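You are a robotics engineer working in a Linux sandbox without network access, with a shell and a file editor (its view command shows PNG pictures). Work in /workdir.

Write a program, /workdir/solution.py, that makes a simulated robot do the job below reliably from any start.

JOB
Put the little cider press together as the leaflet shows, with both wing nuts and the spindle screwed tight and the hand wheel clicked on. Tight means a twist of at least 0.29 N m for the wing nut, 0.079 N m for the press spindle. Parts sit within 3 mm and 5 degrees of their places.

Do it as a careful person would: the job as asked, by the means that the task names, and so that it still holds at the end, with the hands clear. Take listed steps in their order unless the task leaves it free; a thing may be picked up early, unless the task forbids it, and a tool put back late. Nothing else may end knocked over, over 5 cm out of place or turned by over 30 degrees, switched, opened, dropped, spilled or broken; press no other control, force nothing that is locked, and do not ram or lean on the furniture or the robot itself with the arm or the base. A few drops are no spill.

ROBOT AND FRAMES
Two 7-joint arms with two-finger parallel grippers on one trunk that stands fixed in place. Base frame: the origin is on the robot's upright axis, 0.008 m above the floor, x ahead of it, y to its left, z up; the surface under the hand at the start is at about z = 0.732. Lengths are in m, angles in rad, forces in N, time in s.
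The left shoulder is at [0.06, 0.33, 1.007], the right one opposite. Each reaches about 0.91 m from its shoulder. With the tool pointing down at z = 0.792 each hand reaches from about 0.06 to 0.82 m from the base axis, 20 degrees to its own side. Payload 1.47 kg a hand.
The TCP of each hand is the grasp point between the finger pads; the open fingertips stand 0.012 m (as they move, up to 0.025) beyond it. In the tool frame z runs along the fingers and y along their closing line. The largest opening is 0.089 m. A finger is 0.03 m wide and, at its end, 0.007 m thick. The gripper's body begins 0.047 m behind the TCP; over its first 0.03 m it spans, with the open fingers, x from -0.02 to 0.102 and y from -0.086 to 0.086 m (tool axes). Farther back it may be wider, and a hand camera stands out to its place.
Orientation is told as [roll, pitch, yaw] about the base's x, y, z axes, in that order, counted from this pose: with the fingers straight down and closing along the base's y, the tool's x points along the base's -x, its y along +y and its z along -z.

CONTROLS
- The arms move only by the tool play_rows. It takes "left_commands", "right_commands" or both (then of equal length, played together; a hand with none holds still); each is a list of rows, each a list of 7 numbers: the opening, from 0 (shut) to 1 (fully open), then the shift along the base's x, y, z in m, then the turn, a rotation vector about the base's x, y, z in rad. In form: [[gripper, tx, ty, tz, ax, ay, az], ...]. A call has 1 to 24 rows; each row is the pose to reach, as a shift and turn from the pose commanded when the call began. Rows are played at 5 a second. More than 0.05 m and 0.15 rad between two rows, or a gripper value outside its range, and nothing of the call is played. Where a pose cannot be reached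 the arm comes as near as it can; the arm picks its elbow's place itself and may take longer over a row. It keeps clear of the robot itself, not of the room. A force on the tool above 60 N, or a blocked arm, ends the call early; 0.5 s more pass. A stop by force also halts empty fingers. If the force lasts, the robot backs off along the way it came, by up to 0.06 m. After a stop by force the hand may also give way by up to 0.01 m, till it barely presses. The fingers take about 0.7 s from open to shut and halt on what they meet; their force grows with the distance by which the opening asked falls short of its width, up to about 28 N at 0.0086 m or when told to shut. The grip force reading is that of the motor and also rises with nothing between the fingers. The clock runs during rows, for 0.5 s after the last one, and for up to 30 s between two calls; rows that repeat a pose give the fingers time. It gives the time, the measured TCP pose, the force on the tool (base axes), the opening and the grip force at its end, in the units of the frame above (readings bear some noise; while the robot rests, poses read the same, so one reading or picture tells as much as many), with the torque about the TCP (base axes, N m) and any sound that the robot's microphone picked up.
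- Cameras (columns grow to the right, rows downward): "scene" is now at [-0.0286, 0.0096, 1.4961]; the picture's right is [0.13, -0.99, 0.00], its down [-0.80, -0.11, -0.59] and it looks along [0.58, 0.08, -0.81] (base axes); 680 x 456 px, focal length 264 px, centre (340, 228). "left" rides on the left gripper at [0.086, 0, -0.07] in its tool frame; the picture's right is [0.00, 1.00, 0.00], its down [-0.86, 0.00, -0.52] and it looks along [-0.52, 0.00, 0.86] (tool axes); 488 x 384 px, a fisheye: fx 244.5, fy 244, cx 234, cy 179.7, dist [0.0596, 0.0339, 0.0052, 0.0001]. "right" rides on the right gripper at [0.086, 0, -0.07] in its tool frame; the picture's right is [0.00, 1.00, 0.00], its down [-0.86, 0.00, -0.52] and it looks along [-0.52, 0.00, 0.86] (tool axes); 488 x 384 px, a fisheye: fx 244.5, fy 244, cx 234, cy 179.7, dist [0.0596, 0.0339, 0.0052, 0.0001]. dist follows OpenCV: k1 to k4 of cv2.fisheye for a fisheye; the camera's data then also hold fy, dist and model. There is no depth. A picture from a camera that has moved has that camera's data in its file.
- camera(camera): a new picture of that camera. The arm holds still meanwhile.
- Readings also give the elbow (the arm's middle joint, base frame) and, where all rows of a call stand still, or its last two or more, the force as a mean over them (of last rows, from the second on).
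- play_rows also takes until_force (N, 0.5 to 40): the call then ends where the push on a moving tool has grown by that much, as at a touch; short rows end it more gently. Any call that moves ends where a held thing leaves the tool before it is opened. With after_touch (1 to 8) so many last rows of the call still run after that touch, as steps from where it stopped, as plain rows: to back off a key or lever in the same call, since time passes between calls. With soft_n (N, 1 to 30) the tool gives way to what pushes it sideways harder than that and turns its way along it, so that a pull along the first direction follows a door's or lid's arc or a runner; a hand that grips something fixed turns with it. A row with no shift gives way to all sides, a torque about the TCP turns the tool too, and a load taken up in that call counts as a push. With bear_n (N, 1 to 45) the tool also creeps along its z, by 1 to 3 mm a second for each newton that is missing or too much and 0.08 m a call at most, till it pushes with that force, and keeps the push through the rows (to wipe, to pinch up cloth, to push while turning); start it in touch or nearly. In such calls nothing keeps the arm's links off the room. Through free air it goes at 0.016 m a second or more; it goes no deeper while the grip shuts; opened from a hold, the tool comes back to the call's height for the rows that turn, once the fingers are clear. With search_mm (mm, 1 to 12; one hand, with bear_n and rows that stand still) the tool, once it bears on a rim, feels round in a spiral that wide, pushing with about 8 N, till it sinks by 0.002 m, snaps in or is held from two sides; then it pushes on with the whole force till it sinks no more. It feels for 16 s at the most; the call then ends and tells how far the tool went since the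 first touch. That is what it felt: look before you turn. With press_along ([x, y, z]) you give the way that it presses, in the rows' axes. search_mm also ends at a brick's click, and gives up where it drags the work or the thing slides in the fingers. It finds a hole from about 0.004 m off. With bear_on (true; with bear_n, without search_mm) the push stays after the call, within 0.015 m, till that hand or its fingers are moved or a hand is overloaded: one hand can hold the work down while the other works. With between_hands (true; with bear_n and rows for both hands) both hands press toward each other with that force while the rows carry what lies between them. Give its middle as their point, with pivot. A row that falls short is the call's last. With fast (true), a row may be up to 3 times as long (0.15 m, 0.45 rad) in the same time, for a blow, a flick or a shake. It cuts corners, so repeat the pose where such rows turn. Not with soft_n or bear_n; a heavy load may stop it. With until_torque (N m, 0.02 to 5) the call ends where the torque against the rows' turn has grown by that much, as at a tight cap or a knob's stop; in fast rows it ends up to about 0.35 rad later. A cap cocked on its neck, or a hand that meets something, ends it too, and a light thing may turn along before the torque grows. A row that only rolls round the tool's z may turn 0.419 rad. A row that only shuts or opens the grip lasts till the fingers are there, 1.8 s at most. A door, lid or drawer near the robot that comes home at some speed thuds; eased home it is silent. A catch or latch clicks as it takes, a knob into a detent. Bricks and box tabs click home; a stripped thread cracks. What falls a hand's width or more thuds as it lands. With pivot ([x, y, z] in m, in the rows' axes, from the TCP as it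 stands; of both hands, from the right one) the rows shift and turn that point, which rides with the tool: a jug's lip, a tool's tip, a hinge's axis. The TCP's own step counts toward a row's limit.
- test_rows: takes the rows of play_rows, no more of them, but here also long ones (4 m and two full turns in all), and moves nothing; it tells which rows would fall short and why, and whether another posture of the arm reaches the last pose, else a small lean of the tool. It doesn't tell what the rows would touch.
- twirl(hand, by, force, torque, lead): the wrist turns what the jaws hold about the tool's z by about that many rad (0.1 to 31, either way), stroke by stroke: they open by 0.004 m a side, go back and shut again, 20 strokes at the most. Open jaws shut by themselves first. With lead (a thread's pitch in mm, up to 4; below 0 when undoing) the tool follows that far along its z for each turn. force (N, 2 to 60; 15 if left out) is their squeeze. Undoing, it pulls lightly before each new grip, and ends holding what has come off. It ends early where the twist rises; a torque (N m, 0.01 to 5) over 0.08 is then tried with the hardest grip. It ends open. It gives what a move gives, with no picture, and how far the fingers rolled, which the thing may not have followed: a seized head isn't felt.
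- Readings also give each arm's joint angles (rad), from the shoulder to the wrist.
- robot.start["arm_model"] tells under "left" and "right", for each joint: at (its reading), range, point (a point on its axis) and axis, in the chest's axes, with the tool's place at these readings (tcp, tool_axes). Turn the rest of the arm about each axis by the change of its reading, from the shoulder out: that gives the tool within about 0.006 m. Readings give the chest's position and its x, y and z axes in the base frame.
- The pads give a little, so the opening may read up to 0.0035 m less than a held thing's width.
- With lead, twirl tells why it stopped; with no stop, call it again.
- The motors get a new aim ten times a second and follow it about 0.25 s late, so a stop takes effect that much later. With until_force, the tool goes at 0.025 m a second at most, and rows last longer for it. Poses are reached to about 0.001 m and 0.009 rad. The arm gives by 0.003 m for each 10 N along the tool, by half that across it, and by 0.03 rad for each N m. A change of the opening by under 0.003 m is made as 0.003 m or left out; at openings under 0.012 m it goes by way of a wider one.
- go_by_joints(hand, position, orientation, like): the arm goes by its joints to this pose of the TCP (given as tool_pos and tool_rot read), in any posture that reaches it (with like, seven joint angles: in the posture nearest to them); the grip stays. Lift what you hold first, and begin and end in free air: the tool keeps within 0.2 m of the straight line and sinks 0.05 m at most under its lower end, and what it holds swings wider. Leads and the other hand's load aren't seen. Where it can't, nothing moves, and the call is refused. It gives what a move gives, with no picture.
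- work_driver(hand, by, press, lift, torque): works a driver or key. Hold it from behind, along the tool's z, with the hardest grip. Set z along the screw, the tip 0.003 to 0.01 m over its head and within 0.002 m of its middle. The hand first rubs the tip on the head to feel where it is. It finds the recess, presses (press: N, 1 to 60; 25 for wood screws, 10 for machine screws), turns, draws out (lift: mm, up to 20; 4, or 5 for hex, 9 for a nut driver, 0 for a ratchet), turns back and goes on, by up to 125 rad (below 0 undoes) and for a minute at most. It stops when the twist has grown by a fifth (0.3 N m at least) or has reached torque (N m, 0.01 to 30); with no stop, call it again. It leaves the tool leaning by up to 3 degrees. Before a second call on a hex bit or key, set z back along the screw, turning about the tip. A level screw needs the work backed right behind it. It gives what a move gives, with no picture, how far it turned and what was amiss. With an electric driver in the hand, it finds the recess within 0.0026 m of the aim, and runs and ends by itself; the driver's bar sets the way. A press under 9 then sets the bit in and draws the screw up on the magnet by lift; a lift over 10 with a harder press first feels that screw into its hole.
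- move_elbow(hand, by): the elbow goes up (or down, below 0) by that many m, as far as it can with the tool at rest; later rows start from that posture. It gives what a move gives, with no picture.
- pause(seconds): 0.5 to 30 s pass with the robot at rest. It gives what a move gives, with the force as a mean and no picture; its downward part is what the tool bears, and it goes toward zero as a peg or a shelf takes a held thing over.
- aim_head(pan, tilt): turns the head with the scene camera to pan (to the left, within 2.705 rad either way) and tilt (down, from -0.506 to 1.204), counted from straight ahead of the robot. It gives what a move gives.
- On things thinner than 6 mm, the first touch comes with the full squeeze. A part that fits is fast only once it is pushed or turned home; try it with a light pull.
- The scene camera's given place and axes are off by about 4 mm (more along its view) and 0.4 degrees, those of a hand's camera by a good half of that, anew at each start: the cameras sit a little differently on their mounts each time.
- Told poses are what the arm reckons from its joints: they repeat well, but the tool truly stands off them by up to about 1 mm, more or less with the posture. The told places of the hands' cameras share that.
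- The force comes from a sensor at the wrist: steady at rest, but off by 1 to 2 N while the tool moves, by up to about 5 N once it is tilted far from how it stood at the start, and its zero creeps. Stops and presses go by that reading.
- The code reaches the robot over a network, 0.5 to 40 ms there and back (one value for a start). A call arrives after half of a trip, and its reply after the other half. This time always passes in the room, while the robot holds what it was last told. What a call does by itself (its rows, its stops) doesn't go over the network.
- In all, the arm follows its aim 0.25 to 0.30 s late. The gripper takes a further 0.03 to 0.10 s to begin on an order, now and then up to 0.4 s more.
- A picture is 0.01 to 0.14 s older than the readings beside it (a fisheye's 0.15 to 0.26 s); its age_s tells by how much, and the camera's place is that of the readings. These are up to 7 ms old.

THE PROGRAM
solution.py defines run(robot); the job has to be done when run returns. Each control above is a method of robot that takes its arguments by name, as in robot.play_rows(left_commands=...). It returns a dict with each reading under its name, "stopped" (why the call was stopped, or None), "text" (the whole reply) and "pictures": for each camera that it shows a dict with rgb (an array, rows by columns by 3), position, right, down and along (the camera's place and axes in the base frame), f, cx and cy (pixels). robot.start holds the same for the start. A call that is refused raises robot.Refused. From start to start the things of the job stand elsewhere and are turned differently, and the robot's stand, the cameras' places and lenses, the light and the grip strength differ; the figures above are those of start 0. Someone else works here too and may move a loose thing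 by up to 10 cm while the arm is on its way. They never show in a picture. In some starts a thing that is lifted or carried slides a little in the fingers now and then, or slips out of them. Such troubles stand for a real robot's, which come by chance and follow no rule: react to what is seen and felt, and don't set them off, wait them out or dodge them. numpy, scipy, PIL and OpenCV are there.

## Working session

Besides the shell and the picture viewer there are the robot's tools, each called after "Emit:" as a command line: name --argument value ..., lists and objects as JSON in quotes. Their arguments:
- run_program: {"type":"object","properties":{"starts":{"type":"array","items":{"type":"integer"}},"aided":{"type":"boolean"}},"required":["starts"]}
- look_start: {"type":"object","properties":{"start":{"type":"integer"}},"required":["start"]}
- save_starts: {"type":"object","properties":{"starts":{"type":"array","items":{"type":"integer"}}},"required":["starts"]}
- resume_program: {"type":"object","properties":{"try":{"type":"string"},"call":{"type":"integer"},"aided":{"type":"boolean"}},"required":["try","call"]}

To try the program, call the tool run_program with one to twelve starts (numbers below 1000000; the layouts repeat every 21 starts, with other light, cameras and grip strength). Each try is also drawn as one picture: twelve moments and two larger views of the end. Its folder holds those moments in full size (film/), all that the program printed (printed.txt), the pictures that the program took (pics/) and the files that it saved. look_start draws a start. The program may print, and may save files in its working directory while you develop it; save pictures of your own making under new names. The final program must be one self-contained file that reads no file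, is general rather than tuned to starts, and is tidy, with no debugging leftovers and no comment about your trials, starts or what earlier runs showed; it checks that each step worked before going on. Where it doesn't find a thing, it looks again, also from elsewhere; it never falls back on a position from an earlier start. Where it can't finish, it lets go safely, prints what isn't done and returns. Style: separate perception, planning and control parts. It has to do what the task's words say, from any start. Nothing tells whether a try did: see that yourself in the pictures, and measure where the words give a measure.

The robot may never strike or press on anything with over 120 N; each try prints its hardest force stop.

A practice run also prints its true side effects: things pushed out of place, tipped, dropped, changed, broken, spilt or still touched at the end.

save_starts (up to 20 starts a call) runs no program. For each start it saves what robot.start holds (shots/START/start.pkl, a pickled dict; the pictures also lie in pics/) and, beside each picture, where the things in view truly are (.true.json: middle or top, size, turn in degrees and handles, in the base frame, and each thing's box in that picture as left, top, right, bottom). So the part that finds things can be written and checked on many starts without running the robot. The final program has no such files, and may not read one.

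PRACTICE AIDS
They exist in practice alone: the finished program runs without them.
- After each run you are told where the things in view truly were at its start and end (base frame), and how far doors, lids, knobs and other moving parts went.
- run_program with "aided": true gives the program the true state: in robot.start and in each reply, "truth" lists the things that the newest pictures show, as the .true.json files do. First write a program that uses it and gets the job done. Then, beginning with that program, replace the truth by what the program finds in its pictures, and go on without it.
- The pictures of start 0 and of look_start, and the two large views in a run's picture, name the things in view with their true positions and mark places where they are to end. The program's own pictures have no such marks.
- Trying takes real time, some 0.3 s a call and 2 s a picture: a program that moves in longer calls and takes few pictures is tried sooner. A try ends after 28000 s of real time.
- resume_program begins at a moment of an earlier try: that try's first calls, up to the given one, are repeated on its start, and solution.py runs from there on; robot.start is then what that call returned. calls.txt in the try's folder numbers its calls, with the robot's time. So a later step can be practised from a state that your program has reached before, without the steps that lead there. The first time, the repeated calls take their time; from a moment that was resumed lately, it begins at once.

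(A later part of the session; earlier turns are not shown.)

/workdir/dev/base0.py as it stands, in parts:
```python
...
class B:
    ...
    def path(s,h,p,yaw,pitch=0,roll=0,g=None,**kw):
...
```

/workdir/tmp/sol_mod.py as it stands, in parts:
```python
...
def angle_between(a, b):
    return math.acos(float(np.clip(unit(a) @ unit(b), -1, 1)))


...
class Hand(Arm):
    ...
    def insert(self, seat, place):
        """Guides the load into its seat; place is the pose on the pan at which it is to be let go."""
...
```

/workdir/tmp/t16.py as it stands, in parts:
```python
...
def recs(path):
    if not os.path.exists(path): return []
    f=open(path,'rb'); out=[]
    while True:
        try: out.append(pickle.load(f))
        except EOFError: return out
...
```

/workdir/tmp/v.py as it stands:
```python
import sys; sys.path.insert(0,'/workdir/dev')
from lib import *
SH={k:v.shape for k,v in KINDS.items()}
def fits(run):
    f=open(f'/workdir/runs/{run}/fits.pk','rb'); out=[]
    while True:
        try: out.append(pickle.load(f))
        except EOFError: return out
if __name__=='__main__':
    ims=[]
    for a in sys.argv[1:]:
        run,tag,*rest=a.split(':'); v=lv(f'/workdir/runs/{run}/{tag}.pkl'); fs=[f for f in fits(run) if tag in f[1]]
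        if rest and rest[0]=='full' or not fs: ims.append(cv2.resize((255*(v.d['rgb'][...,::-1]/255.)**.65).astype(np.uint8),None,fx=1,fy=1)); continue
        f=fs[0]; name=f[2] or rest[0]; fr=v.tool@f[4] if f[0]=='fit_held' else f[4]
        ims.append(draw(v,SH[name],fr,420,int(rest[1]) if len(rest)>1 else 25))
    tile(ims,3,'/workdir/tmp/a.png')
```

```bash
cd /workdir && wc -l src/*.py && cat src/70_control.py src/72_hand.py
```

```text
   148 src/10_geometry.py
   149 src/20_shapes.py
   141 src/30_models.py
   130 src/35_kinds.py
    84 src/40_view.py
    90 src/45_fit.py
   219 src/50_search.py
   140 src/52_hunt.py
    91 src/60_kinematics.py
   129 src/62_routes.py
   105 src/64_layout.py
   333 src/66_grasps.py
   124 src/70_control.py
   309 src/72_hand.py
   115 src/78_lookout.py
   216 src/80_job.py
  2523 total
# ======================================================================================
# Control
# ======================================================================================

ROLL_LIMIT = 2.95


class Arm:
    """One arm with its hand and camera."""

    def __init__(self, robot, side, readings):
        self.robot, self.side, self.readings = robot, side, readings
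        self.kinematics = Kinematics(robot.start, side)
        self.asked = self.opening
        self.correction = np.eye(4)
        self.settled = False
        self.sounds = ""

    def _reading(self, name):
        return self.readings[f"{self.side}_{name}"]

    @property
    def pose(self):
        axes = Rotation.from_euler("xyz", self._reading("tool_rot")).as_matrix() @ np.diag([-1.0, 1.0, -1.0])
        return pose(self._reading("tool_pos"), axes)

    @property
    def opening(self):
        return self._reading("grip_width")

    @property
    def joints(self):
        return np.array(self._reading("joint angles"))

    @property
    def roll(self):
        return self.joints[6]

    @property
    def roll_left(self):
        """How far the tool can still turn clockwise, as seen from behind."""
        return ROLL_LIMIT - self.kinematics.roll_sense * self.roll

    @property
    def force(self):
        return np.array(self._reading("wrist_force"))

    @property
    def torque(self):
        return np.array(self._reading("torque"))

    def call(self, control, **arguments):
        try:
            reply = getattr(self.robot, control)(**arguments)
        except self.robot.Refused as refusal:
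            raise Trouble(f"{control} was refused: {refusal}") from refusal
        self.readings.update({name: value for name, value in reply.items() if name != "pictures"})
        self.sounds += str(reply.get("heard", ""))
        return reply

    def play(self, poses, **options):
        """Runs through the poses and returns the last reply; a stop ends the run early."""
        grip = float(np.clip(self.asked / FULL_OPENING, 0, 1))
        reference = self.pose
        for first in range(0, len(poses), 24):
            chunk = poses[first:first + 24]
            rows = [[grip, *map(float, difference(reference, goal))] for goal in chunk]
            reply = self.call("play_rows", **{f"{self.side}_commands": rows}, **options)
            reference = chunk[-1]
            if reply["stopped"]:
                break
        self.settled = len(poses) > 1 and np.allclose(poses[-1], poses[-2]) and not reply["stopped"]
        return reply

    def move(self, goal, step=0.04, angle=0.13, **options):
        return self.play(straight(self.pose, goal, step, angle), **options)

    def twist(self, angle, sink=0.0, hold=0, **options):
        """Turns the tool clockwise about the upright while it sinks, then holds it for so many rows."""
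        count = math.ceil(abs(angle) / 0.148)
        poses = [nudged(self.pose, np.array([0, 0, -sink, 0, 0, -angle]) * (i + 1) / count) for i in range(count)]
        return self.play(poses + poses[-1:] * hold, **options)

    def rest(self, rows=2, **options):
        return self.play([self.pose] * rows, **options)

    def grip(self, opening):
        """Asks for an opening, waits for the fingers and returns the opening that they reached."""
        self.asked = opening
        self.rest(4)
        return self.opening

    def settle_at(self, goal, point=(0, 0, 0), tolerance=0.4 * MM):
        """Closes in on the goal until the given point of the tool is there as exactly as the arm allows."""
        for _ in range(3):
            miss = carry(goal, point) - carry(self.pose, point)
            if norm(miss * (1, 1, 0.5)) < tolerance and norm(difference(self.pose, goal)[3:]) < 0.012:
                break
            self.play(straight(self.pose, goal, 0.02) + [goal])

    def ease_off(self, unloaded):
        """Gives way to whatever pushes the tool sideways beyond the unloaded reading."""
        for _ in range(3):
            push = (self.force - unloaded) * (1, 1, 0)
            if norm(push) > 1.5:
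                self.play([moved(self.pose, 0.3 * MM * unit(push) + 0.15 * MM * push)] * 3)

    def raise_elbow(self):
        """Swings the elbow back up, in steps so small that the tool hardly leaves its place."""
        for _ in range(5):
            change = wrap(self.kinematics.postures([self.pose])[0][0] - self.joints)
            posture = self.joints + change * 0.6 / max(0.6, abs(change[2]))
            if abs(change[2]) < 0.2 or abs(posture[6]) > ROLL_LIMIT:
                break
            self.call("go_by_joints", hand=self.side, position=self._reading("tool_pos"),
                      orientation=self._reading("tool_rot"), like=posture.tolist())

    def look(self):
        if not self.settled:
            self.rest(2)
        picture = self.call("camera", camera=self.side)["pictures"][self.side]
        return View(picture, self.correction, self.pose, self.opening)


class Hand(Arm):
    """An arm that knows the table, and what it holds."""

    def __init__(self, robot, side, readings, layout):
        super().__init__(robot, side, readings)
        self.layout = layout
        self.load = None
        self.grasp = None
        self.taken_from = None
        self.first_hold = None
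        self.held_width = 0.0
        sign = 1 if side == "left" else -1
        self.parking = tool_pose((0.33, sign * 0.56, 1.06), PI + sign * 0.7)
        self.junction = tool_pose((0.42, sign * 0.3, 1.1), PI)

    def points(self):
        if self.load is None:
            return load_points(self.asked)
        return load_points(self.grasp.width, self.load.shape, self.load.frame)

    def play(self, poses, **options):
        reply = super().play(poses, **options)
        if self.load is not None and (self.opening < self.held_width / 2 or "left the tool" in str(reply["stopped"])):
            thing, self.load = self.load, None
            thing.frame, thing.lost = self.pose @ thing.frame, True
            self.layout.things.append(thing)
            raise Trouble(f"the {thing.name} has slipped out of the fingers")
        return reply

    def is_near(self, goal):
        twist = difference(self.pose, goal)
        return norm(twist[:3]) < 5 * MM and norm(twist[3:]) < 0.04

    def height_over(self, goal):
        return self.pose[2, 3] - goal[2, 3]

    def route(self, goal):
        """A free way to the goal, if need be by way of the junction."""
        plan = functools.partial(plan_route, self.kinematics, self.layout.relief(), points=self.points())
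        try:
            return plan(self.pose, self.roll, goal)
        except Shortfall:
            roll = self.kinematics.postures([self.junction])[0][0, 6]
            return plan(self.pose, self.roll, self.junction) + plan(self.junction, roll, goal)

    def follow(self, path, **options):
        """Runs through poses that should be free."""
        reply = self.play(path, **options)
        if reply["stopped"] or norm(self.force) > 15:
            raise Surprise(f"the {self.side} hand met something on its way")

    def travel(self, goal, opening=None):
        """Goes to the goal clear of everything, feeling its way once it is down among the loose things."""
        if opening is not None:
            self.asked = min(self.asked, opening)
        points, lofty = self.points(), self.layout.table + CRUISE - 0.02
        if abs(self.joints[2]) > 0.45:
            path = self.route(goal)
            for index in np.nonzero(self.layout.relief().room(path, points, 0.035) > 17 * MM)[0]:
                if lowest(path[index], points) > lofty:
                    self.follow(path[:index + 1] + [path[index]])
                    with contextlib.suppress(Trouble):
                        self.raise_elbow()
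                    break
        for _ in range(3):
            path = self.route(goal)
            brisk = list(path)
            while len(brisk) > 1 and above(brisk[-2], goal) and lowest(brisk[-1], points) < lofty:
                brisk.pop()
            self.follow(brisk + brisk[-1:])
            if len(brisk) < len(path) and self.is_near(brisk[-1]):
                self.follow(straight(self.pose, goal, 0.02), until_force=7)
            if self.is_near(goal):
                break
        else:
            self.kinematics.dead_ends.append(goal)
            raise Shortfall(f"the {self.side} arm falls short")
        if opening is not None and opening > self.asked:
            self.grip(opening)

    def rise(self, height, step=0.02):
        self.play(straight(self.pose, raised(self.pose, height), step) + [raised(self.pose, height)])

    def lower(self, goal, force, beyond=0.0, step=2.5 * MM):
        """Feels its way down to the goal, or so far beyond it, and returns how far above the goal it stopped."""
        self.move(raised(goal, -beyond), step, until_force=force)
        return self.height_over(goal)

    def park(self):
        if not self.is_near(self.parking):
            self.travel(self.parking)

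    def look_at(self, target, distance, count, variety=0.5):
        """Pictures of the target from several sides."""
        views = []
        for goal in viewpoints(self.layout, self.kinematics, self.pose, target, distance, count + 2, variety):
            if len(views) < count:
                with contextlib.suppress(Shortfall):
                    self.travel(goal, None if self.load else FULL_OPENING)
                    views.append(self.look())
        if not views:
            raise Shortfall(f"the {self.side} camera finds no place to look from")
        return views

    def can_reach(self, goal):
        try:
            return bool(self.route(goal))
        except Shortfall:
            return False

    def pick(self, thing, grasp):
        """Takes the thing, after a last look from right above."""
        self.travel(raised(grasp.tool, HOVER), grasp.opening)
        thing.doubtful = True
        shape = thing.shape.amid(thing.frame, self.layout.around(thing))
        view = self.look()
        fit = fit_resting([view], thing.kind, thing.frame, 1.5 * MM, (6, 4, 3, 2, 1.5), shape)
        if fit.support < 0.25:
            thing.lost = True
            raise Trouble(f"the {thing.name} is not where it was")
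        goal = level_change(thing.frame, fit.frame) @ grasp.tool
        thing.frame = fit.frame
        self.settle_at(raised(goal, HOVER - 0.012), tolerance=0.8 * MM)
        if self.lower(goal, 5) > 2 * MM:
            raise Surprise(f"the fingers met something on their way to the {thing.name}")
        if grasp.scraping:
            goal = raised(goal, self.lower(goal, 2, 8 * MM, MM) + fingertip(grasp.width) - fingertip(grasp.opening) - 0.6 * MM)
        self.settle_at(goal, tolerance=0.9 * MM)
        if not -grasp.slack < self.grip(grasp.width - 4 * MM if grasp.scraping else 0) - grasp.width < 4 * MM:
            self.grip(grasp.opening)
            thing.lost = True
            raise Trouble(f"the fingers did not get hold of the {thing.name}")
        thing.colour = colour_of(view, thing.shape, thing.frame)
        self.layout.things.remove(thing)
        self.first_hold = shift(y=-(inverse(self.pose) @ goal)[1, 3]) @ inverse(self.pose) @ thing.frame
        self.taken_from, thing.frame = thing.frame, self.first_hold
        self.load, self.grasp, self.held_width = thing, grasp, self.opening
        self.rise(HOVER - 0.01)

    def release(self):
        """Lets go of the load, rises clear of it and returns it at the pose where it was left."""
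        thing, self.load = self.load, None
        thing.frame = self.pose @ thing.frame
        self.layout.things.append(thing)
        self.grip(self.grasp.release)
        self.rise(HOVER)
        return thing

    def check_hold(self):
        """Looks how the load now sits in the fingers, and returns the picture."""
        view = self.look()
        fit = fit_held(view, self.load.shape, self.first_hold)
        swung = fit_swung(view, self.load.shape, self.first_hold) if fit.support < 0.35 else fit
        if swung.support > max(0.46, fit.support + 0.2):
            self.load.frame = self.first_hold = swung.frame
        elif fit.support > 0.25:
            self.load.frame = fit.frame
        return view

    def set_down(self, place):
        """Lowers the load until it touches; a scraping grasp bears no touch, and lets go just before."""
        self.travel(raised(place @ inverse(self.load.frame), 0.02))
        self.check_hold()
        goal = place @ inverse(self.load.frame)
        if self.grasp.scraping:
            self.lower(raised(goal, 2.5 * MM), 3)
        elif self.lower(goal, 4, 8 * MM) > 3 * MM:
            self.lower(goal, 6, 8 * MM)
        thing = self.release()
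        thing.frame = raised(thing.frame, place[2, 3] - thing.position[2])
        thing.tip_upright()

    def insert(self, seat, place):
        """Guides the load into its seat; place is the pose on the pan at which it is to be let go."""
        layout, enough = self.layout, min(seat.depth / 2, 7.5 * MM)
        self.travel(raised(layout.pan @ place @ inverse(self.load.frame), seat.depth + APPROACH))
        for attempt in range(4):
            view = self.check_hold()
            layout.follow_pan([view], (self.load.shape, view.tool @ self.load.frame))
            goal = layout.pan @ place @ inverse(self.load.frame)
            if norm(difference(self.pose, goal)[3:]) > 0.2:
                raise Trouble(f"the {self.load.name} has turned in the fingers")
            self.settle_at(raised(goal, seat.depth + 4 * MM), self.load.position)
            unloaded = self.force
            entered = self.feel_in(goal, max(enough, seat.depth - seat.fall - 8.5 * MM))
            if self.height_over(goal) > enough + seat.fall and (entered or attempt > 1):
                self.rest(8, bear_n=10, search_mm=4, press_along=[0, 0, -1])
            if -4.5 * MM < self.height_over(goal) <= enough + seat.fall:
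                if self.height_over(goal) > enough:
                    self.settle_at(raised(goal, self.height_over(goal) + 1.5 * MM))
                return self.centre(place) if seat.roomy else self.ease_off(unloaded)
            self.rise(seat.depth + APPROACH - self.height_over(goal), 0.01)
        raise Trouble(f"the {self.load.name} does not go in")

    def feel_in(self, goal, rim):
        """Lowers the tool toward the goal and tells whether it got below the rim, a height over the goal.

        Where the load catches, it is lifted a little and tried again close beside that spot.
        """
        unloaded = self.force
        self.lower(goal, 5, 8 * MM, 1.5 * MM)
        pushed = heading(self.force - unloaded)
        for sixth in (0, 1, -1, 2, -2, 3):
            if self.height_over(goal) > rim:
                aim = moved(goal, 1.3 * MM * bearing(pushed + sixth * PI / 3))
                self.settle_at(raised(aim, self.height_over(goal) + 3 * MM), self.load.position)
                self.lower(aim, 5, 8 * MM, 1.5 * MM)
        return self.height_over(goal) <= rim

    def centre(self, place):
        """Looks how far the load, down in its seat, is off its place on the pan, and shifts it there."""
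        layout, load = self.layout, self.load
        for _ in range(3):
            view = self.look()
            layout.follow_pan([view], (load.shape, view.tool @ load.frame))
            home = layout.pan @ place
            shape = load.shape.amid(home, layout.around(load, home[:3, 3]))
            fit = fit_resting([view], load.kind, home, 2 * MM, shape=shape)
            goal = moved(self.pose, (home - fit.frame)[:3, 3] * (1, 1, 0))
            if fit.support < 0.3 or norm(goal - self.pose) < 0.7 * MM:
                break
            self.settle_at(raised(goal, 2 * MM), load.position)
            self.settle_at(goal, load.position)

    def drag_pan(self, first, last, place):
        """Draws the pan to the place with shut fingers inside its ring, from the first tool pose to the last."""
        self.travel(first, 0)
        stopped = self.move(last, 2.5 * MM, bear_n=3)["stopped"]
        self.layout.pan = moved(place, (self.pose - last)[:3, 3] * (1, 1, 0))
        self.move(moved(self.pose, (0 if stopped else 0.02) * unit(first[:3, 3] - last[:3, 3]) + 0.004 * Z), 0.01)
        if stopped:
            raise Surprise("the pan did not slide all the way")

    def enclose(self, grasp):
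        """Closes the fingers to the grasp's width for a moment."""
        self.travel(raised(grasp.tool, HOVER - 0.012), grasp.opening)
        if self.lower(grasp.tool, 3) < 2 * MM:
            self.settle_at(grasp.tool)
            for opening in (grasp.width + 0.012, grasp.width + 0.005, grasp.width, grasp.width + 0.008):
                self.grip(opening)
        self.rise(HOVER)

    def screw_tight(self, part, tool):
        """Screws the part, which stands under the tool pose, home by half turns until it is tight."""
        thread = THREADS[part.name]
        if self.lower(tool, 4) > 2 * MM:
            raise Trouble(f"the fingers do not get down around the {part.name}")
        self.settle_at(tool)
        for _ in range(24):
            if self.roll_left < 1.5:
                self.wind_back(tool[:3, 3])
            zero = self.torque[2]
            self.grip(thread.gap)
            reply = self.twist(min(PI, self.roll_left - 1.0), MM, until_torque=thread.onset)
            tight = bool(reply["stopped"]) and self.tighten(thread, zero)
            self.grip(thread.opening)
            if tight:
                return self.rise(HOVER)
            self.wind_back(tool[:3, 3])
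        raise Trouble(f"the {part.name} does not get tight")

    def tighten(self, thread, zero):
        """Grips firmly, turns on in small steps and tells whether the part then takes the thread's full twist.

        If the twist stalls, the press may be turning on the table, and the hand bears down to stop that.
        """
        if thread.lag:
            self.twist(-thread.lag, hold=1)
            self.grip(0)
        twists, spare = [], thread.spare
        while len(twists) < 40 and self.roll_left > 0.03:
            stalled = sum(twists[:len(twists) + spare - thread.spare]) > 7 * thread.twist
            self.twist(0.024, hold=2, **({"bear_n": 8} if stalled else {}))
            twists.append(self.torque[2] - zero)
            steady = sum(twists[-4:]) / 4
            if steady >= thread.twist or spare < thread.spare:
                spare -= 1
            if spare < 0 or twists[-1] > thread.twist + 0.3:
                return True
            if len(twists) >= 10 and steady < thread.onset / 2:
                break
        return False

    def wind_back(self, centre):
        """Turns the open hand back by half a turn, if the wrist has the room for it."""
        yaw, angle = tilt_and_yaw(self.pose)[1], PI * (self.roll_left + PI < 2 * ROLL_LIMIT)
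        self.play([tool_pose(centre, yaw + angle * min(i / 11, 1)) for i in range(1, 13)], fast=True)

    def has_clicked(self):
        return "snap" in self.sounds or "click" in self.sounds

    def press_on(self, top, forces):
        """Presses down on a point with shut fingers, harder and harder until a click is heard.

        The arm bends sideways as it pushes, so each push is shifted to take off the side load of the last.
        """
        tools = [tool_pose(top + Z * fingertip(0), yaw) for yaw in AROUND]
        scores = rate_places(self.layout.relief(), self.kinematics, [raised(tool, 0.01) for tool in tools], [0] * len(tools), 0)
        tool = tools[int(np.argmax(scores - [norm(difference(self.pose, tool)[3:]) for tool in tools]))]
        self.travel(raised(tool, 0.02), 0)
        self.lower(tool, 3, 0.01)
        self.sounds, unloaded, relief = "", self.force, np.zeros(3)
        for force in forces:
            if not self.has_clicked():
                self.play([moved(self.pose, relief * np.clip((row - 2) / 4, 0, 1)) for row in range(12)], bear_n=force)
                relief += 0.22 * MM * (self.force - unloaded) * (1, 1, 0)
        self.rise(HOVER)
```

```bash
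cd /workdir && cat src/80_job.py
```

```text
# ======================================================================================
# The job
# ======================================================================================

class Job(Crew):
    """The steps of the leaflet."""

    def __init__(self, robot):
        super().__init__(robot)
        self.unconfirmed = None
        self.drags = 0

    def draw_pan_near(self):
        """Draws the pan to where both arms reach all of it, clearing its track first."""
        layout = self.layout
        place, track, blockers = plan_pan_place(layout, [hand.kinematics.shoulder for hand in self.hands.values()])
        for thing in blockers:
            self.lay_aside(thing, [track])
        plans = {side: plan_drag(layout, hand.kinematics, place) for side, hand in self.hands.items()}
        side = max(plans, key=lambda side: plans[side][0])
        if norm(place - layout.pan) > 0 and plans[side][0] > -9 and self.drags < 3:
            self.drags += 1
            self.hand(side).drag_pan(*plans[side][1:], place)
        self.gauge()

    def plan(self, thing, options, places_for, depth):
        """A hand and its plan to bring the thing with one of the grasps to one of the places for its shoulder, or None."""
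        for side in self.sides_for(thing.position):
            kinematics = self.hands[side].kinematics
            plan = plan_transfer(self.layout, kinematics, thing, options, places_for(kinematics.shoulder), depth)
            if plan:
                return self.hand(side), plan
        return None, None

    def relocate(self, thing, keep_clear):
        """Lays the thing onto a free place, the right way up if it can; tells whether a hand could take it."""
        self.locate(thing)
        for options, rest in ways_to_move(thing):
            places_for = functools.partial(spare_places, self.layout, thing, rest, keep_clear)
            hand, plan = self.plan(thing, options, places_for, 0.01)
            if plan:
                hand.pick(thing, plan.grasp)
                hand.set_down(plan.place)
                return True
        return False

    def lay_aside(self, thing, keep_clear=()):
        """Lays the thing onto a free place; neighbours that keep the fingers from it go first."""
        if not self.relocate(thing, keep_clear) and not any(
                self.relocate(other, keep_clear) and self.relocate(thing, keep_clear)
                for other in neighbours(self.layout, thing)):
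            raise Surprise(f"the {thing.name} cannot be taken")

    def part_for(self, seat):
        """The part that is meant for the seat: the nearest of its kind when the seat's turn comes."""
        shoulders = [hand.kinematics.shoulder for hand in self.hands.values()]
        thing = min(self.layout.named(seat.name), key=lambda thing: (
            thing.seat is not seat, min(norm(thing.position - shoulder) for shoulder in shoulders)))
        thing.seat = seat
        return thing

    def fetch(self, thing):
        """Takes the part; returns the hand and the pose on the pan to which it can bring the part."""
        layout, seat = self.layout, thing.seat
        for _ in range(4):
            self.locate(thing)
            hand, plan = self.plan(thing, grasps(thing), lambda _: [layout.pan @ place for place in seat.places], seat.depth)
            if plan:
                place = inverse(layout.pan) @ plan.place
                hand.pick(thing, plan.grasp)
                return hand, place
            self.lay_aside(thing)
        raise Trouble(f"the {thing.name} cannot be brought to its place")

    def mount(self, seat):
        """Sets a part into its seat and sees that it sits there."""
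        layout, thing = self.layout, self.part_for(seat)
        if thing is not self.unconfirmed:
            if layout.leaning_staves() and norm(thing.middle[:2] - layout.pan[:2, 3]) < 0.03:
                self.lay_aside(thing)
                self.right_staves()
            hand, place = self.fetch(thing)
            for listener in self.hands.values():
                listener.sounds = ""
            hand.insert(seat, place)
            self.unconfirmed = hand.release()
        self.confirm(thing)

    def confirm(self, thing):
        """Looks whether the part that was just let go sits in its seat, and how the staves stand."""
        layout, seat = self.layout, thing.seat
        views = self.working.look_at(thing.middle, 0.2, 2)
        layout.follow_pan(views, (thing.shape, thing.frame))
        self.unconfirmed = None
        home = flat((layout.pan @ seat.frame)[:3, 3], heading(thing.frame[:3, 0]))
        fit = layout.fit_in_seat(views, thing, home, thing.frame)
        if not is_seated(fit, home, seat):
            thing.frame, thing.lost = fit.frame, fit.support < 0.3
            layout.follow_staves(views)
            raise Trouble(f"the {thing.name} does not sit in its place")
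        layout.note_mounted(thing, fit.frame)
        if thing.name in BASKET:
            layout.follow_staves(views)

    def right_staves(self):
        """Stands up the staves that lean in their slots, as far as the fingers get at them."""
        layout = self.layout
        for _ in range(3):
            plans = [(side, plan_righting(layout, hand.kinematics, stave), stave)
                     for side, hand in self.hands.items() for stave in layout.leaning_staves()]
            righted = []
            for side, grasp, stave in plans:
                if grasp and stave not in righted:
                    self.hand(side).enclose(grasp)
                    stave.frame = stave.seat.frame
                    righted.append(stave)
            if not righted:
                return
            views = self.working.look_at(carry(layout.pan, righted[-1].middle), 0.22, 3)
            layout.follow_pan(views)
            layout.follow_staves(views)

    def screw_tight(self):
        """Screws the part that was mounted last down onto the beam."""
        layout, part = self.layout, self.layout.mounted[-1]
        thread, foot = THREADS[part.name], shift(*part.seat.frame[:2, 3], BEAM_TOP)

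        def turning(hand):
            return plan_turning(hand.kinematics, layout.pan @ foot @ turn(Z, heading(part.frame[:3, 0])), thread)

        if part is not self.unconfirmed:
            hand = max(self.hands.values(), key=lambda hand: turning(hand)[1] + 0.15 * (hand is self.working))
            self.hand(hand.side).travel(raised(turning(hand)[0], HOVER + 0.005), thread.opening)
            layout.follow_screw([hand.look()], part, foot)
            tool = turning(hand)[0]
            hand.travel(raised(tool, HOVER))
            hand.screw_tight(part, tool)
            self.unconfirmed = part
        layout.follow_screw(self.working.look_at((layout.pan @ foot)[:3, 3], 0.18, 2), part, foot)
        self.unconfirmed = None
        if part.position[2] > BEAM_TOP + 2.5 * MM:
            raise Trouble(f"the {part.name} is tight but not down on the beam")
        part.frame = foot @ turn(Z, heading(part.frame[:3, 0]))

    def click_wheel_on(self):
        """Presses the wheel home, unless it has clicked as it was set on."""
        layout, wheel = self.layout, self.layout.mounted[-1]
        if not any(hand.has_clicked() for hand in self.hands.values()):
            hand = self.hand("right")
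            hand.press_on(carry(layout.pan @ wheel.frame, Z * WHEEL_HUB), (15, 25, 35, 45, 45, 45))
            if not hand.has_clicked():
                raise Trouble("the wheel does not click on")

    def steps(self):
        yield "looking the table over", self.survey
        yield "drawing the pan near", self.draw_pan_near
        for seat in SEATS:
            yield f"mounting the {seat.name}", functools.partial(self.mount, seat)
            if seat.name in BASKET:
                yield "standing the staves upright", self.right_staves
            if seat.name in THREADS:
                yield f"screwing the {seat.name} tight", self.screw_tight
        yield "clicking the wheel on", self.click_wheel_on

    def put_back(self, hand):
        """Lays the hand's load onto a free place or, if it gets to none, back where it was taken."""
        load, layout = hand.load, self.layout
        places = spare_places(layout, load, load.kind.rest, (), hand.kinematics.shoulder) + [hand.taken_from]
        tools = [place @ inverse(load.frame) for place in places]
        scores = rate_places(layout.relief(), hand.kinematics, tools, [hand.grasp.release] * len(tools), 0.01)
        for best in np.argsort(-scores[:-1]):
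            if scores[best] > -9 and hand.can_reach(raised(tools[best], 0.02)):
                return hand.set_down(places[best])
        return hand.set_down(places[-1])

    def recover(self, trouble):
        """Empties the hands and, after a surprise, looks again at everything."""
        for hand in self.hands.values():
            if lowest(hand.pose, hand.points()) < self.layout.table + 0.25:
                hand.rise(HOVER)
            if hand.load is not None:
                self.put_back(hand)
        if isinstance(trouble, Surprise) and self.layout.things:
            self.take_stock()

    def persist(self, step, attempts=10):
        """Does a step, trying again after a trouble; tells whether it is done."""
        trouble = None
        for _ in range(attempts):
            try:
                if trouble is not None:
                    self.recover(trouble)
                step()
                return True
            except Trouble as new_trouble:
                print(f"Trouble: {new_trouble}.")
                trouble = new_trouble
        return False

    def withdraw(self):
        self.recover(None)
        for hand in self.hands.values():
            hand.park()


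def run(robot):
    job = Job(robot)
    steps = list(job.steps())
    while steps and job.persist(steps[0][1]):
        steps.pop(0)
    if not job.persist(job.withdraw):
        print("The hands could not be withdrawn.")
    if steps:
        print("Not done: " + "; ".join(dict.fromkeys(label for label, _ in steps)) + ".")
    else:
        print("The cider press is put together.")
```

```bash
cd /workdir && cat tmp/t35.py; grep -n "Thread" -A14 src/35_kinds.py | head -60; cat dev/dbg.py dev/resume.py tmp/x_drop.py tmp/x.py; cat tmp/s2.sh; cat tmp/t34.py
```

```text
import sys; sys.path.insert(0,'/workdir/tmp'); sys.path.insert(0,'/workdir/dev')
from t16 import *
for r in sorted(glob.glob('/workdir/runs/'+sys.argv[1])):
    try: R=list(recs(r+'/calls.pk'))
    except: continue
    out=[]; cur=[]
    for i,c in enumerate(R):
        if 'until_torque' in c[3]:
            if cur and c[0]-cur[-1][0]>20: out.append(cur); cur=[]
            cur+=[R[i-2],R[i-1],c]
    if cur: out.append(cur)
    if out: print(r[-11:].replace('start',''),*['| %s dev %.1f F %.0f j3 %.1f'%(g[0][1][0],1000*max(norm((c[4]-g[0][4])[:2,3]) for c in g),max(norm(c[6][:2]) for c in g),max(abs(c[5][2]) for c in g)) for g in out])
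101:class Thread:
102-    """How a part is screwed home.
103-
104-    It has count grips all round, for fingertips at the height above the beam. The fingers clear it at
105-    the opening and drive it at the gap, where it trails them by the angle lag. A twist over onset shows
106-    that it has run down; it is then turned on until it takes the full twist, and by spare steps more.
107-    """
108-
109-    def __init__(self, count, height, opening, gap, lag, onset, twist, spare):
110-        self.count, self.height, self.opening, self.gap, self.lag = count, height, opening, gap, lag
111-        self.onset, self.twist, self.spare = onset, twist, spare
112-
113-
114-BEAM_TOP = SHOULDER + BEAM_HEIGHT
115-LEANING = [turn(Y, lean) for lean in (-0.08, -0.04, 0.04, 0.08)]
--
127:THREADS = {"nut": Thread(2, 0.0155, 0.07, 0.024, 0.52, 0.15, 0.38, 5),
128:           "spindle": Thread(24, 0.004, 0.05, 0.0, 0.0, 0.08, 0.21, 1)}
129-
130-
import pickle as _pk, time as _time, sys as _sys
np.set_printoptions(precision=1, suppress=True, linewidth=200)
_call, _look = Arm.call, Arm.look
_count = [0]; _t0 = _time.time(); _state = {}
def _dbg_call(self, control, **a):
    try: r = _call(self, control, **a)
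    finally: _count[0] += 1
    notes = [l for l in r["text"].split("\n") if (l.split(":")[0] not in r or l.startswith(("stopped", "heard"))) and "joints allow" not in l and l != "taken" and "as much as was asked" not in l and not l.startswith("truth")]
    for l in notes:
        if "push on the tool grew" not in l and "force grew" not in l and "torque grew" not in l and "it sank and bears" not in l: print(f"   #{_count[0]} {self.side[0]} !", l[:330])
    if control != "camera": _pk.dump((_count[0], self.side, control, a, self.pose, self.joints, self.force, self.torque, self.opening, r["stopped"], [l for l in r["text"].split("\n") if l.split(":")[0] not in r]), open("calls.pk", "ab"))
    if "search_mm" in a: print("   #%d search z %.1f" % (_count[0], self.pose[2, 3] * 1000))
    if r.get("truth"): _state["truth"] = r["truth"]
    return r
def _dbg_look(self):
    v = _look(self); v.tag = f"v{_count[0]:04d}{self.side[0]}"
    _pk.dump(dict(frame=v.frame, tool=v.tool, opening=v.opening, picture=v.picture, correction=self.correction, truth=_state.get("truth")), open(v.tag + ".pkl", "wb"))
    return v
_init = View.__init__
def _dbg_init(self, picture, *a, **k):
    _init(self, picture, *a, **k); self.picture = picture
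View.__init__ = _dbg_init
Arm.call, Arm.look = _dbg_call, _dbg_look
def say(a, tag=""):
    print(f"#{_count[0]}", tag, "p", a.pose[:3, 3] * 1000, "F", a.force, "T", (a.torque*100).round(), "w %.1f" % (a.opening * 1000), "gf", a._reading("grip_force"))
def show(tag, f):
    fr = getattr(f, "frame", f)
    print(tag, fr[:3, 3] * 1000, "x", (fr[:3, 0] * 1000).round(), "z", (fr[:3, 2] * 1000).round(), "" if fr is f else "sup %.2f n %d" % (f.support, f.count))
_depth = [0]
def _trace_fit(name, guess_at):
    inner = globals()[name]
    def outer(*a, **k):
        _depth[0] += 1
        try: f = inner(*a, **k)
        finally: _depth[0] -= 1
        if not _depth[0]:
            vs = a[0] if isinstance(a[0], list) else [a[0]] if isinstance(a[0], View) else []
            g = f[0] if isinstance(f, list) and f else f
            if isinstance(g, Fit):
                d = difference(a[guess_at], g.frame) if guess_at is not None else None
                print("  ", name, a[1].name if len(a) > 1 and isinstance(a[1], Kind) else "", *[getattr(v, "tag", "?") for v in vs], "sup %.2f n %d" % (g.support, g.count), "at", g.frame[:3, 3] * 1000,
                      *(["d", d[:3] * 1000, np.degrees(d[3:])] if d is not None else ["scores", [round(x.score, 2) for x in f]] if isinstance(f, list) else []))
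                _pk.dump((name, [getattr(v, "tag", "?") for v in vs], a[1].name if len(a) > 1 and isinstance(a[1], Kind) else None, a[guess_at] if guess_at is not None else None, g.frame, g.support), open("fits.pk", "ab"))
        return f
    globals()[name] = outer
for _n, _g in (("fit_pose", 2), ("fit_resting", 2), ("fit_closely", 2), ("fit_held", 2), ("fit_press", 2), ("fit_seated", 2), ("fit_screw", 2), ("find_press", 2), ("search", None), ("find_pan", None)):
    _trace_fit(_n, _g)
def _trace(cls, name, after):
    inner = getattr(cls, name)
    def outer(self, *a, **k):
        r = inner(self, *a, **k); after(self, a, k, r); return r
    setattr(cls, name, outer)
_trace(Hand, "lower", lambda h, a, k, r: print("   #%d lower %.0fN left %.1f dxy" % (_count[0], a[1], r * 1000), (h.pose[:2, 3] - a[0][:2, 3]) * 1000, "F", h.force))
_trace(Arm, "grip", lambda h, a, k, r: (a[0] == 0 or .039 < a[0] < .0425) and not _state.get("screwing") and print("   #%d shut %.1f F" % (_count[0], r * 1000), h.force, "tilt %.0f" % np.degrees(angle_between(h.pose[:3, 2], -Z))))
_screw, _twist = Hand.screw_tight, Arm.twist
def _dbg_screw(self, *a):
    _state["screwing"] = log = []
    log.append("")
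    try: return _screw(self, *a)
    finally: print("   twists", *log, "tilt %.1f" % np.degrees(angle_between(self.pose[:3, 2], -Z))); _state["screwing"] = None
def _dbg_twist(self, angle, *a, **k):
    r = _twist(self, angle, *a, **k); _state.get("screwing", []).append(("S" if angle > .1 else "") + "%.0f" % (self.torque[2] * 100)); return r
Hand.screw_tight, Arm.twist = _dbg_screw, _dbg_twist
_fs = Layout.follow_staves
def _dbg_fs(self, views):
    _depth[0] += 1
    try: _fs(self, views)
    finally: _depth[0] -= 1
    print("   leans", *["%d:%.0f" % (SLOTS.index(p.seat.frame) if False else round((np.degrees(heading(p.seat.frame[:3, 3])) - 15) / 30) % 12, np.degrees(difference(np.eye(4), inverse(p.seat.frame) @ p.frame)[4]) if False else np.degrees(p.frame[:3, 2] @ p.seat.frame[:3, 0])) for p in self.mounted if p.name == "stave"], "| true", _true_leans())
Layout.follow_staves = _dbg_fs
def _true_parts():
    T = _state.get("truth") or []; t = [t for t in T if t["name"] == "press pan"]
    if not t: return []
    t = t[0]; a = np.radians(t["yaw"]); P = flat(np.array([*t["centre"][:2], t["foot_top_z"][0]]) + 0.0115 * bearing(a + PI / 2), a)
    return [(t["name"].split()[-1], carry(inverse(P), t["centre"]) * 1000, t.get("tilt")) for t in T if t["name"] != "press pan"]
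def _true_leans():
    return [(round((np.degrees(heading(c)) - 15) / 30) % 12, round(norm(c[:2]), 1), tilt) for n, c, tilt in _true_parts() if n == "stave" and norm(c[:2]) < 125 and tilt >= 2]
_trace(Hand, "enclose", lambda h, a, k, r: print("   #%d enclosed" % _count[0]))
_trace(Arm, "raise_elbow", lambda h, a, k, r: print("   #%d elbow %s %.2f" % (_count[0], h.side[0], h.joints[2])))
_trace(Arm, "ease_off", lambda h, a, k, r: norm((h.force - a[0])[:2]) > 1 and print("   #%d eased" % _count[0], h.force - a[0]))
_hunt = Layout.hunt
def _dbg_hunt(self, views, thing, centre, radius):
    F = _hunt(self, views, thing, centre, radius); tags = [getattr(v, "tag", "?") for v in views]
    _pk.dump((tags, (centre[:2] - radius, centre[:2] + radius), thing.name, thing.colour, [self.table, self.pan, [(t.name, t.frame) for t in self.mounted], [(t.name, t.frame) for t in self.things if t is not thing and not t.lost]]), open("finds.pk", "ab"))
    _pk.dump(("hunt", tags, thing.name, None, *F[0]), open("fits.pk", "ab"))
    print("   hunt", thing.name, tags[0], *["%.2f %s t%.0f" % (s, (carry(f, thing.shape.middle) * 1000).round(), np.degrees(angle_between(f[:3, 2], Z))) for f, s in F[:1 if radius < .1 else 3]])
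    return F
Layout.hunt = _dbg_hunt
_trace(Hand, "set_down", lambda h, a, k, r: print("   #%d set down at" % _count[0], a[0][:3, 3] * 1000))
_calibrate = calibrate
def calibrate(*a):
    c, s = _calibrate(*a); print("   calibrate", difference(np.eye(4), c) * 1000, "%.2f" % s); return c, s
if "Job" in globals():
    _steps = Job.steps
    def _dbg_steps(self):
        for label, step in _steps(self):
            if any(w in label for w in globals().get("SKIP", ())): continue
            def wrapped(label=label, step=step):
                if "upright" in label: return step()
                h = self.hands["left"]; print("== #%d %s t=%.0f real=%.0f" % (_count[0], label, h.readings.get("time", 0), _time.time() - _t0), flush=True)
                _pk.dump(dict(layout=[self.layout.table, self.layout.pan, [(t.name, t.frame) for t in self.layout.mounted], [(t.name, t.frame, t.doubtful, t.lost) for t in self.layout.things]],
                              hands={s: (h.correction, h.asked) for s, h in self.hands.items()}, readings={k: v for k, v in h.readings.items() if k != "pictures"}, label=label, start={k: h.robot.start[k] for k in ("arm_model", "chest position", "chest axes")}), open("state%04d.pk" % _count[0], "wb"))
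                return step()
            yield label, wrapped
    Job.steps = _dbg_steps
    _run = run
    def run(robot):
        _run(robot); _final(robot)
def _final(robot):
    if _state.get("truth"):
        _state["truth"] = robot.camera(camera="scene")["truth"]
        print("FINAL", _true_leans(), sum(n == "stave" and abs(norm(c[:2]) - 66) < 3 for n, c, _ in _true_parts()), *[f"{n} {c} {t}" for n, c, t in _true_parts() if n != "stave"])
    print("." * 2250)
def restore(robot, path):
    s = _pk.load(open('/workdir/' + path, 'rb')); st = int(path.split('start')[1].split('/')[0]) % 21
    base = _pk.load(open('/workdir/shots/%d/start.pkl' % min(st, 19), 'rb'))
    robot.start = {**base, **s.get('start', {})}; job = Job(robot); L = job.layout
    L.table, L.pan = s['layout'][:2]
    def mk(n, f, *flags):
        t = Thing(KINDS[n], f, RACK if n == 'rack' else None)
        if flags: t.doubtful, t.lost = flags
        return t
    L.mounted = [mk(*t) for t in s['layout'][2]]; L.things = [mk(*t) for t in s['layout'][3]]
    for p in L.mounted: p.seat = min((s for s in SEATS if s.name == p.name), key=lambda s: norm(s.frame[:3, 3] - p.position))
    for side, h in job.hands.items(): h.correction, h.asked = s['hands'][side]
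    job.hands['left'].call('pause', seconds=.5)
    return job
def go_on(robot, path, stop=None):
    job = restore(robot, path); steps = list(job.steps()); label = _pk.load(open('/workdir/' + path, 'rb'))['label']
    n = len(job.layout.mounted); i = 0
    while n: n -= steps[i][0].startswith('mounting'); i += 1
    while steps[i][0] != label: i += 1
    for l, s in steps[i:]:
        if stop and stop in l: break
        if not job.persist(s): print('Not done', l); break
    job.persist(job.withdraw); _final(robot)
import random as _random
_rng = _random.Random()
_travel = Hand.travel
_plan = {"drop": None}
def _drop_travel(self, goal, opening=None):
    if self.load is not None and _plan["drop"] is not None:
        share, _plan["drop"] = _plan["drop"], None
        path = self.route(goal); way = np.array([norm((p - goal)[:2, 3]) for p in path]); k = max(1, int(np.argmax(way <= (1 - share) * way[0])))
        if k > 6: self.follow(path[:k - 5] + [path[k - 6]]); path = path[k - 5:]; k = 5
        ref = self.pose; wide = min(1, (self.held_width + 0.01) / FULL_OPENING)
        rows = [[0 if i < k - 1 else wide, *map(float, difference(ref, p))] for i, p in enumerate(path[:k + 1])]
        r = self.call("play_rows", **{f"{self.side}_commands": rows}); self.asked = wide * FULL_OPENING
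        thing, self.load = self.load, None
        thing.frame, thing.lost = self.pose @ thing.frame, True
        self.layout.things.append(thing); print("   DROP %.2f at" % share, thing.position * 1000)
        raise Trouble(f"the {thing.name} has slipped out of the fingers")
    return _travel(self, goal, opening)
Hand.travel = _drop_travel
def run(robot):
    _rng.seed(int(abs(robot.start["right_tool_pos"][0]) * 1e4 + robot.start["pictures"]["scene"]["rgb"].sum()))
    job = Job(robot); steps = list(job.steps())
    for label, step in steps:
        if label.startswith("mounting") and _rng.random() < DROPS.get(label.split()[-1], 0): _plan["drop"] = _rng.uniform(0.05, 1)
        if STOP in label: break
        if not job.persist(step, 7): print("FAILED", label); break
    job.persist(job.withdraw); _final(robot)
def run(robot):
    job=restore(robot,'runs/037_start70/state1407.pk'); h=job.hands['right']; L=job.layout
    _trace(Arm,'play',lambda h,a,k,r: 'bear_n' in k and say(h,str(k['bear_n'])))
    job.click_wheel_on()
    h.lower(raised(h.pose,-HOVER),3,.01); p=h.pose
    for d in (.002,.003):
        r=h.play([h.pose]*8,bear_n=45,bear_on=True)
        r=h.play([raised(h.pose,-d*min(1,i/3)) for i in range(1,7)]); say(h,str(d)); print(r['stopped'])
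        h.rise(.02); say(h,'up'); h.lower(p,3,.01)
    print('.'*300)
#!/bin/bash
bash /workdir/tmp/s.sh $1 $2 $3 | sed -E 's/; hunt (v[0-9]+[lr]) (0\.[0-9]+) (\[[^]]*\] t[0-9]+)[^;]*/; h\2/g; s/! stopped in row ([0-9]+) \([a-z]+ hand\): the held thing left the tool; /LEFT r\1/g; s/Trouble: the //g; s/ out of the fingers//g; s/mounting the //; s/ (l|r) ! heard:/ /g; s/set down at/down/g; s/close (v[0-9]+[lr]) sup/\1/g; s/ tilt /\//g'
import sys; sys.path.insert(0,'/workdir/tmp'); sys.path.insert(0,'/workdir/dev')
from t16 import *
run,a,b=sys.argv[1:4]
for r in recs(f'/workdir/runs/{run}/calls.pk'):
    if int(a)<=r[0]<=int(b): print(r[0],(r[4][:3,3]*1000).round(1),'F',r[6],'T',(r[7]*100).round(),'w %.1f'%(r[8]*1000),'stop' if r[9] else '')
```

```bash
cd /workdir && python3 tmp/t35.py '037*' 2>&1 | tail -40; ls runs | tail -20
```

```text
037_55 | r dev 1.3 F 2 j3 0.2 | r dev 1.3 F 2 j3 0.5 | r dev 11.7 F 12 j3 0.4 | r dev 8.6 F 10 j3 0.6 | r dev 7.9 F 8 j3 0.4 | r dev 8.7 F 10 j3 0.4
037_59 | r dev 1.2 F 4 j3 0.3 | r dev 1.4 F 3 j3 0.4 | r dev 0.9 F 5 j3 0.3
037_65 | r dev 1.4 F 3 j3 0.2 | r dev 1.3 F 3 j3 0.5 | r dev 11.0 F 16 j3 0.5 | r dev 9.0 F 17 j3 0.6 | r dev 9.4 F 10 j3 0.3
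037_70 | r dev 1.4 F 1 j3 0.3 | r dev 1.0 F 1 j3 0.3 | r dev 1.4 F 4 j3 0.3
035_start48
035_start49
035_start50
035_start51
035_start52
036_start39
036_start49
036_start50
036_start52
037_start55
037_start56
037_start57
037_start58
037_start59
037_start61
037_start65
037_start70
038_start58
039_start70
040_start70
```

```bash
cd /workdir && cat > tmp/t36.py <<'E'
import sys; sys.path.insert(0,'/workdir/tmp'); sys.path.insert(0,'/workdir/dev')
from t16 import *
run,a,b=sys.argv[1:4]
p0=None
for r in recs(f'/workdir/runs/{run}/calls.pk'):
    if int(a)<=r[0]<=int(b):
        if p0 is None: p0=r[4][:3,3].copy()
        rows=[v for k,v in r[3].items() if k.endswith('commands')]
        rows=rows[0] if rows else [[0]*7]
        print(r[0],'n%d'%len(rows),'cmd',(np.array(rows[-1][1:4])*1000).round(1),np.array(rows[-1][4:]).round(2).tolist(),[k for k in r[3] if not k.endswith('commands')],'->',((r[4][:3,3]-p0)*1000).round(1),'tilt %.1f'%np.degrees(angle_between(r[4][:3,2],-Z)),'F',r[6],'Tz %.0f'%(r[7][2]*100),'w %.1f'%(r[8]*1000),'j',r[5][[2,4,5,6]].round(2).tolist(),'stop' if r[9] else '')
E
grep -n "^==" runs/037_start65/printed.txt | tail -8
```

```text
424:== #1053 screwing the nut tight t=2072 real=1853
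433:== #1133 mounting the nut t=2257 real=2224
460:== #1222 screwing the nut tight t=2420 real=2359
469:== #1303 mounting the spindle t=2609 real=2730
481:== #1339 screwing the spindle tight t=2678 real=2782
491:== #1389 screwing the spindle tight t=2790 real=3014
500:== #1483 mounting the wheel t=2970 real=3446
512:== #1519 clicking the wheel on t=3033 real=3499
```

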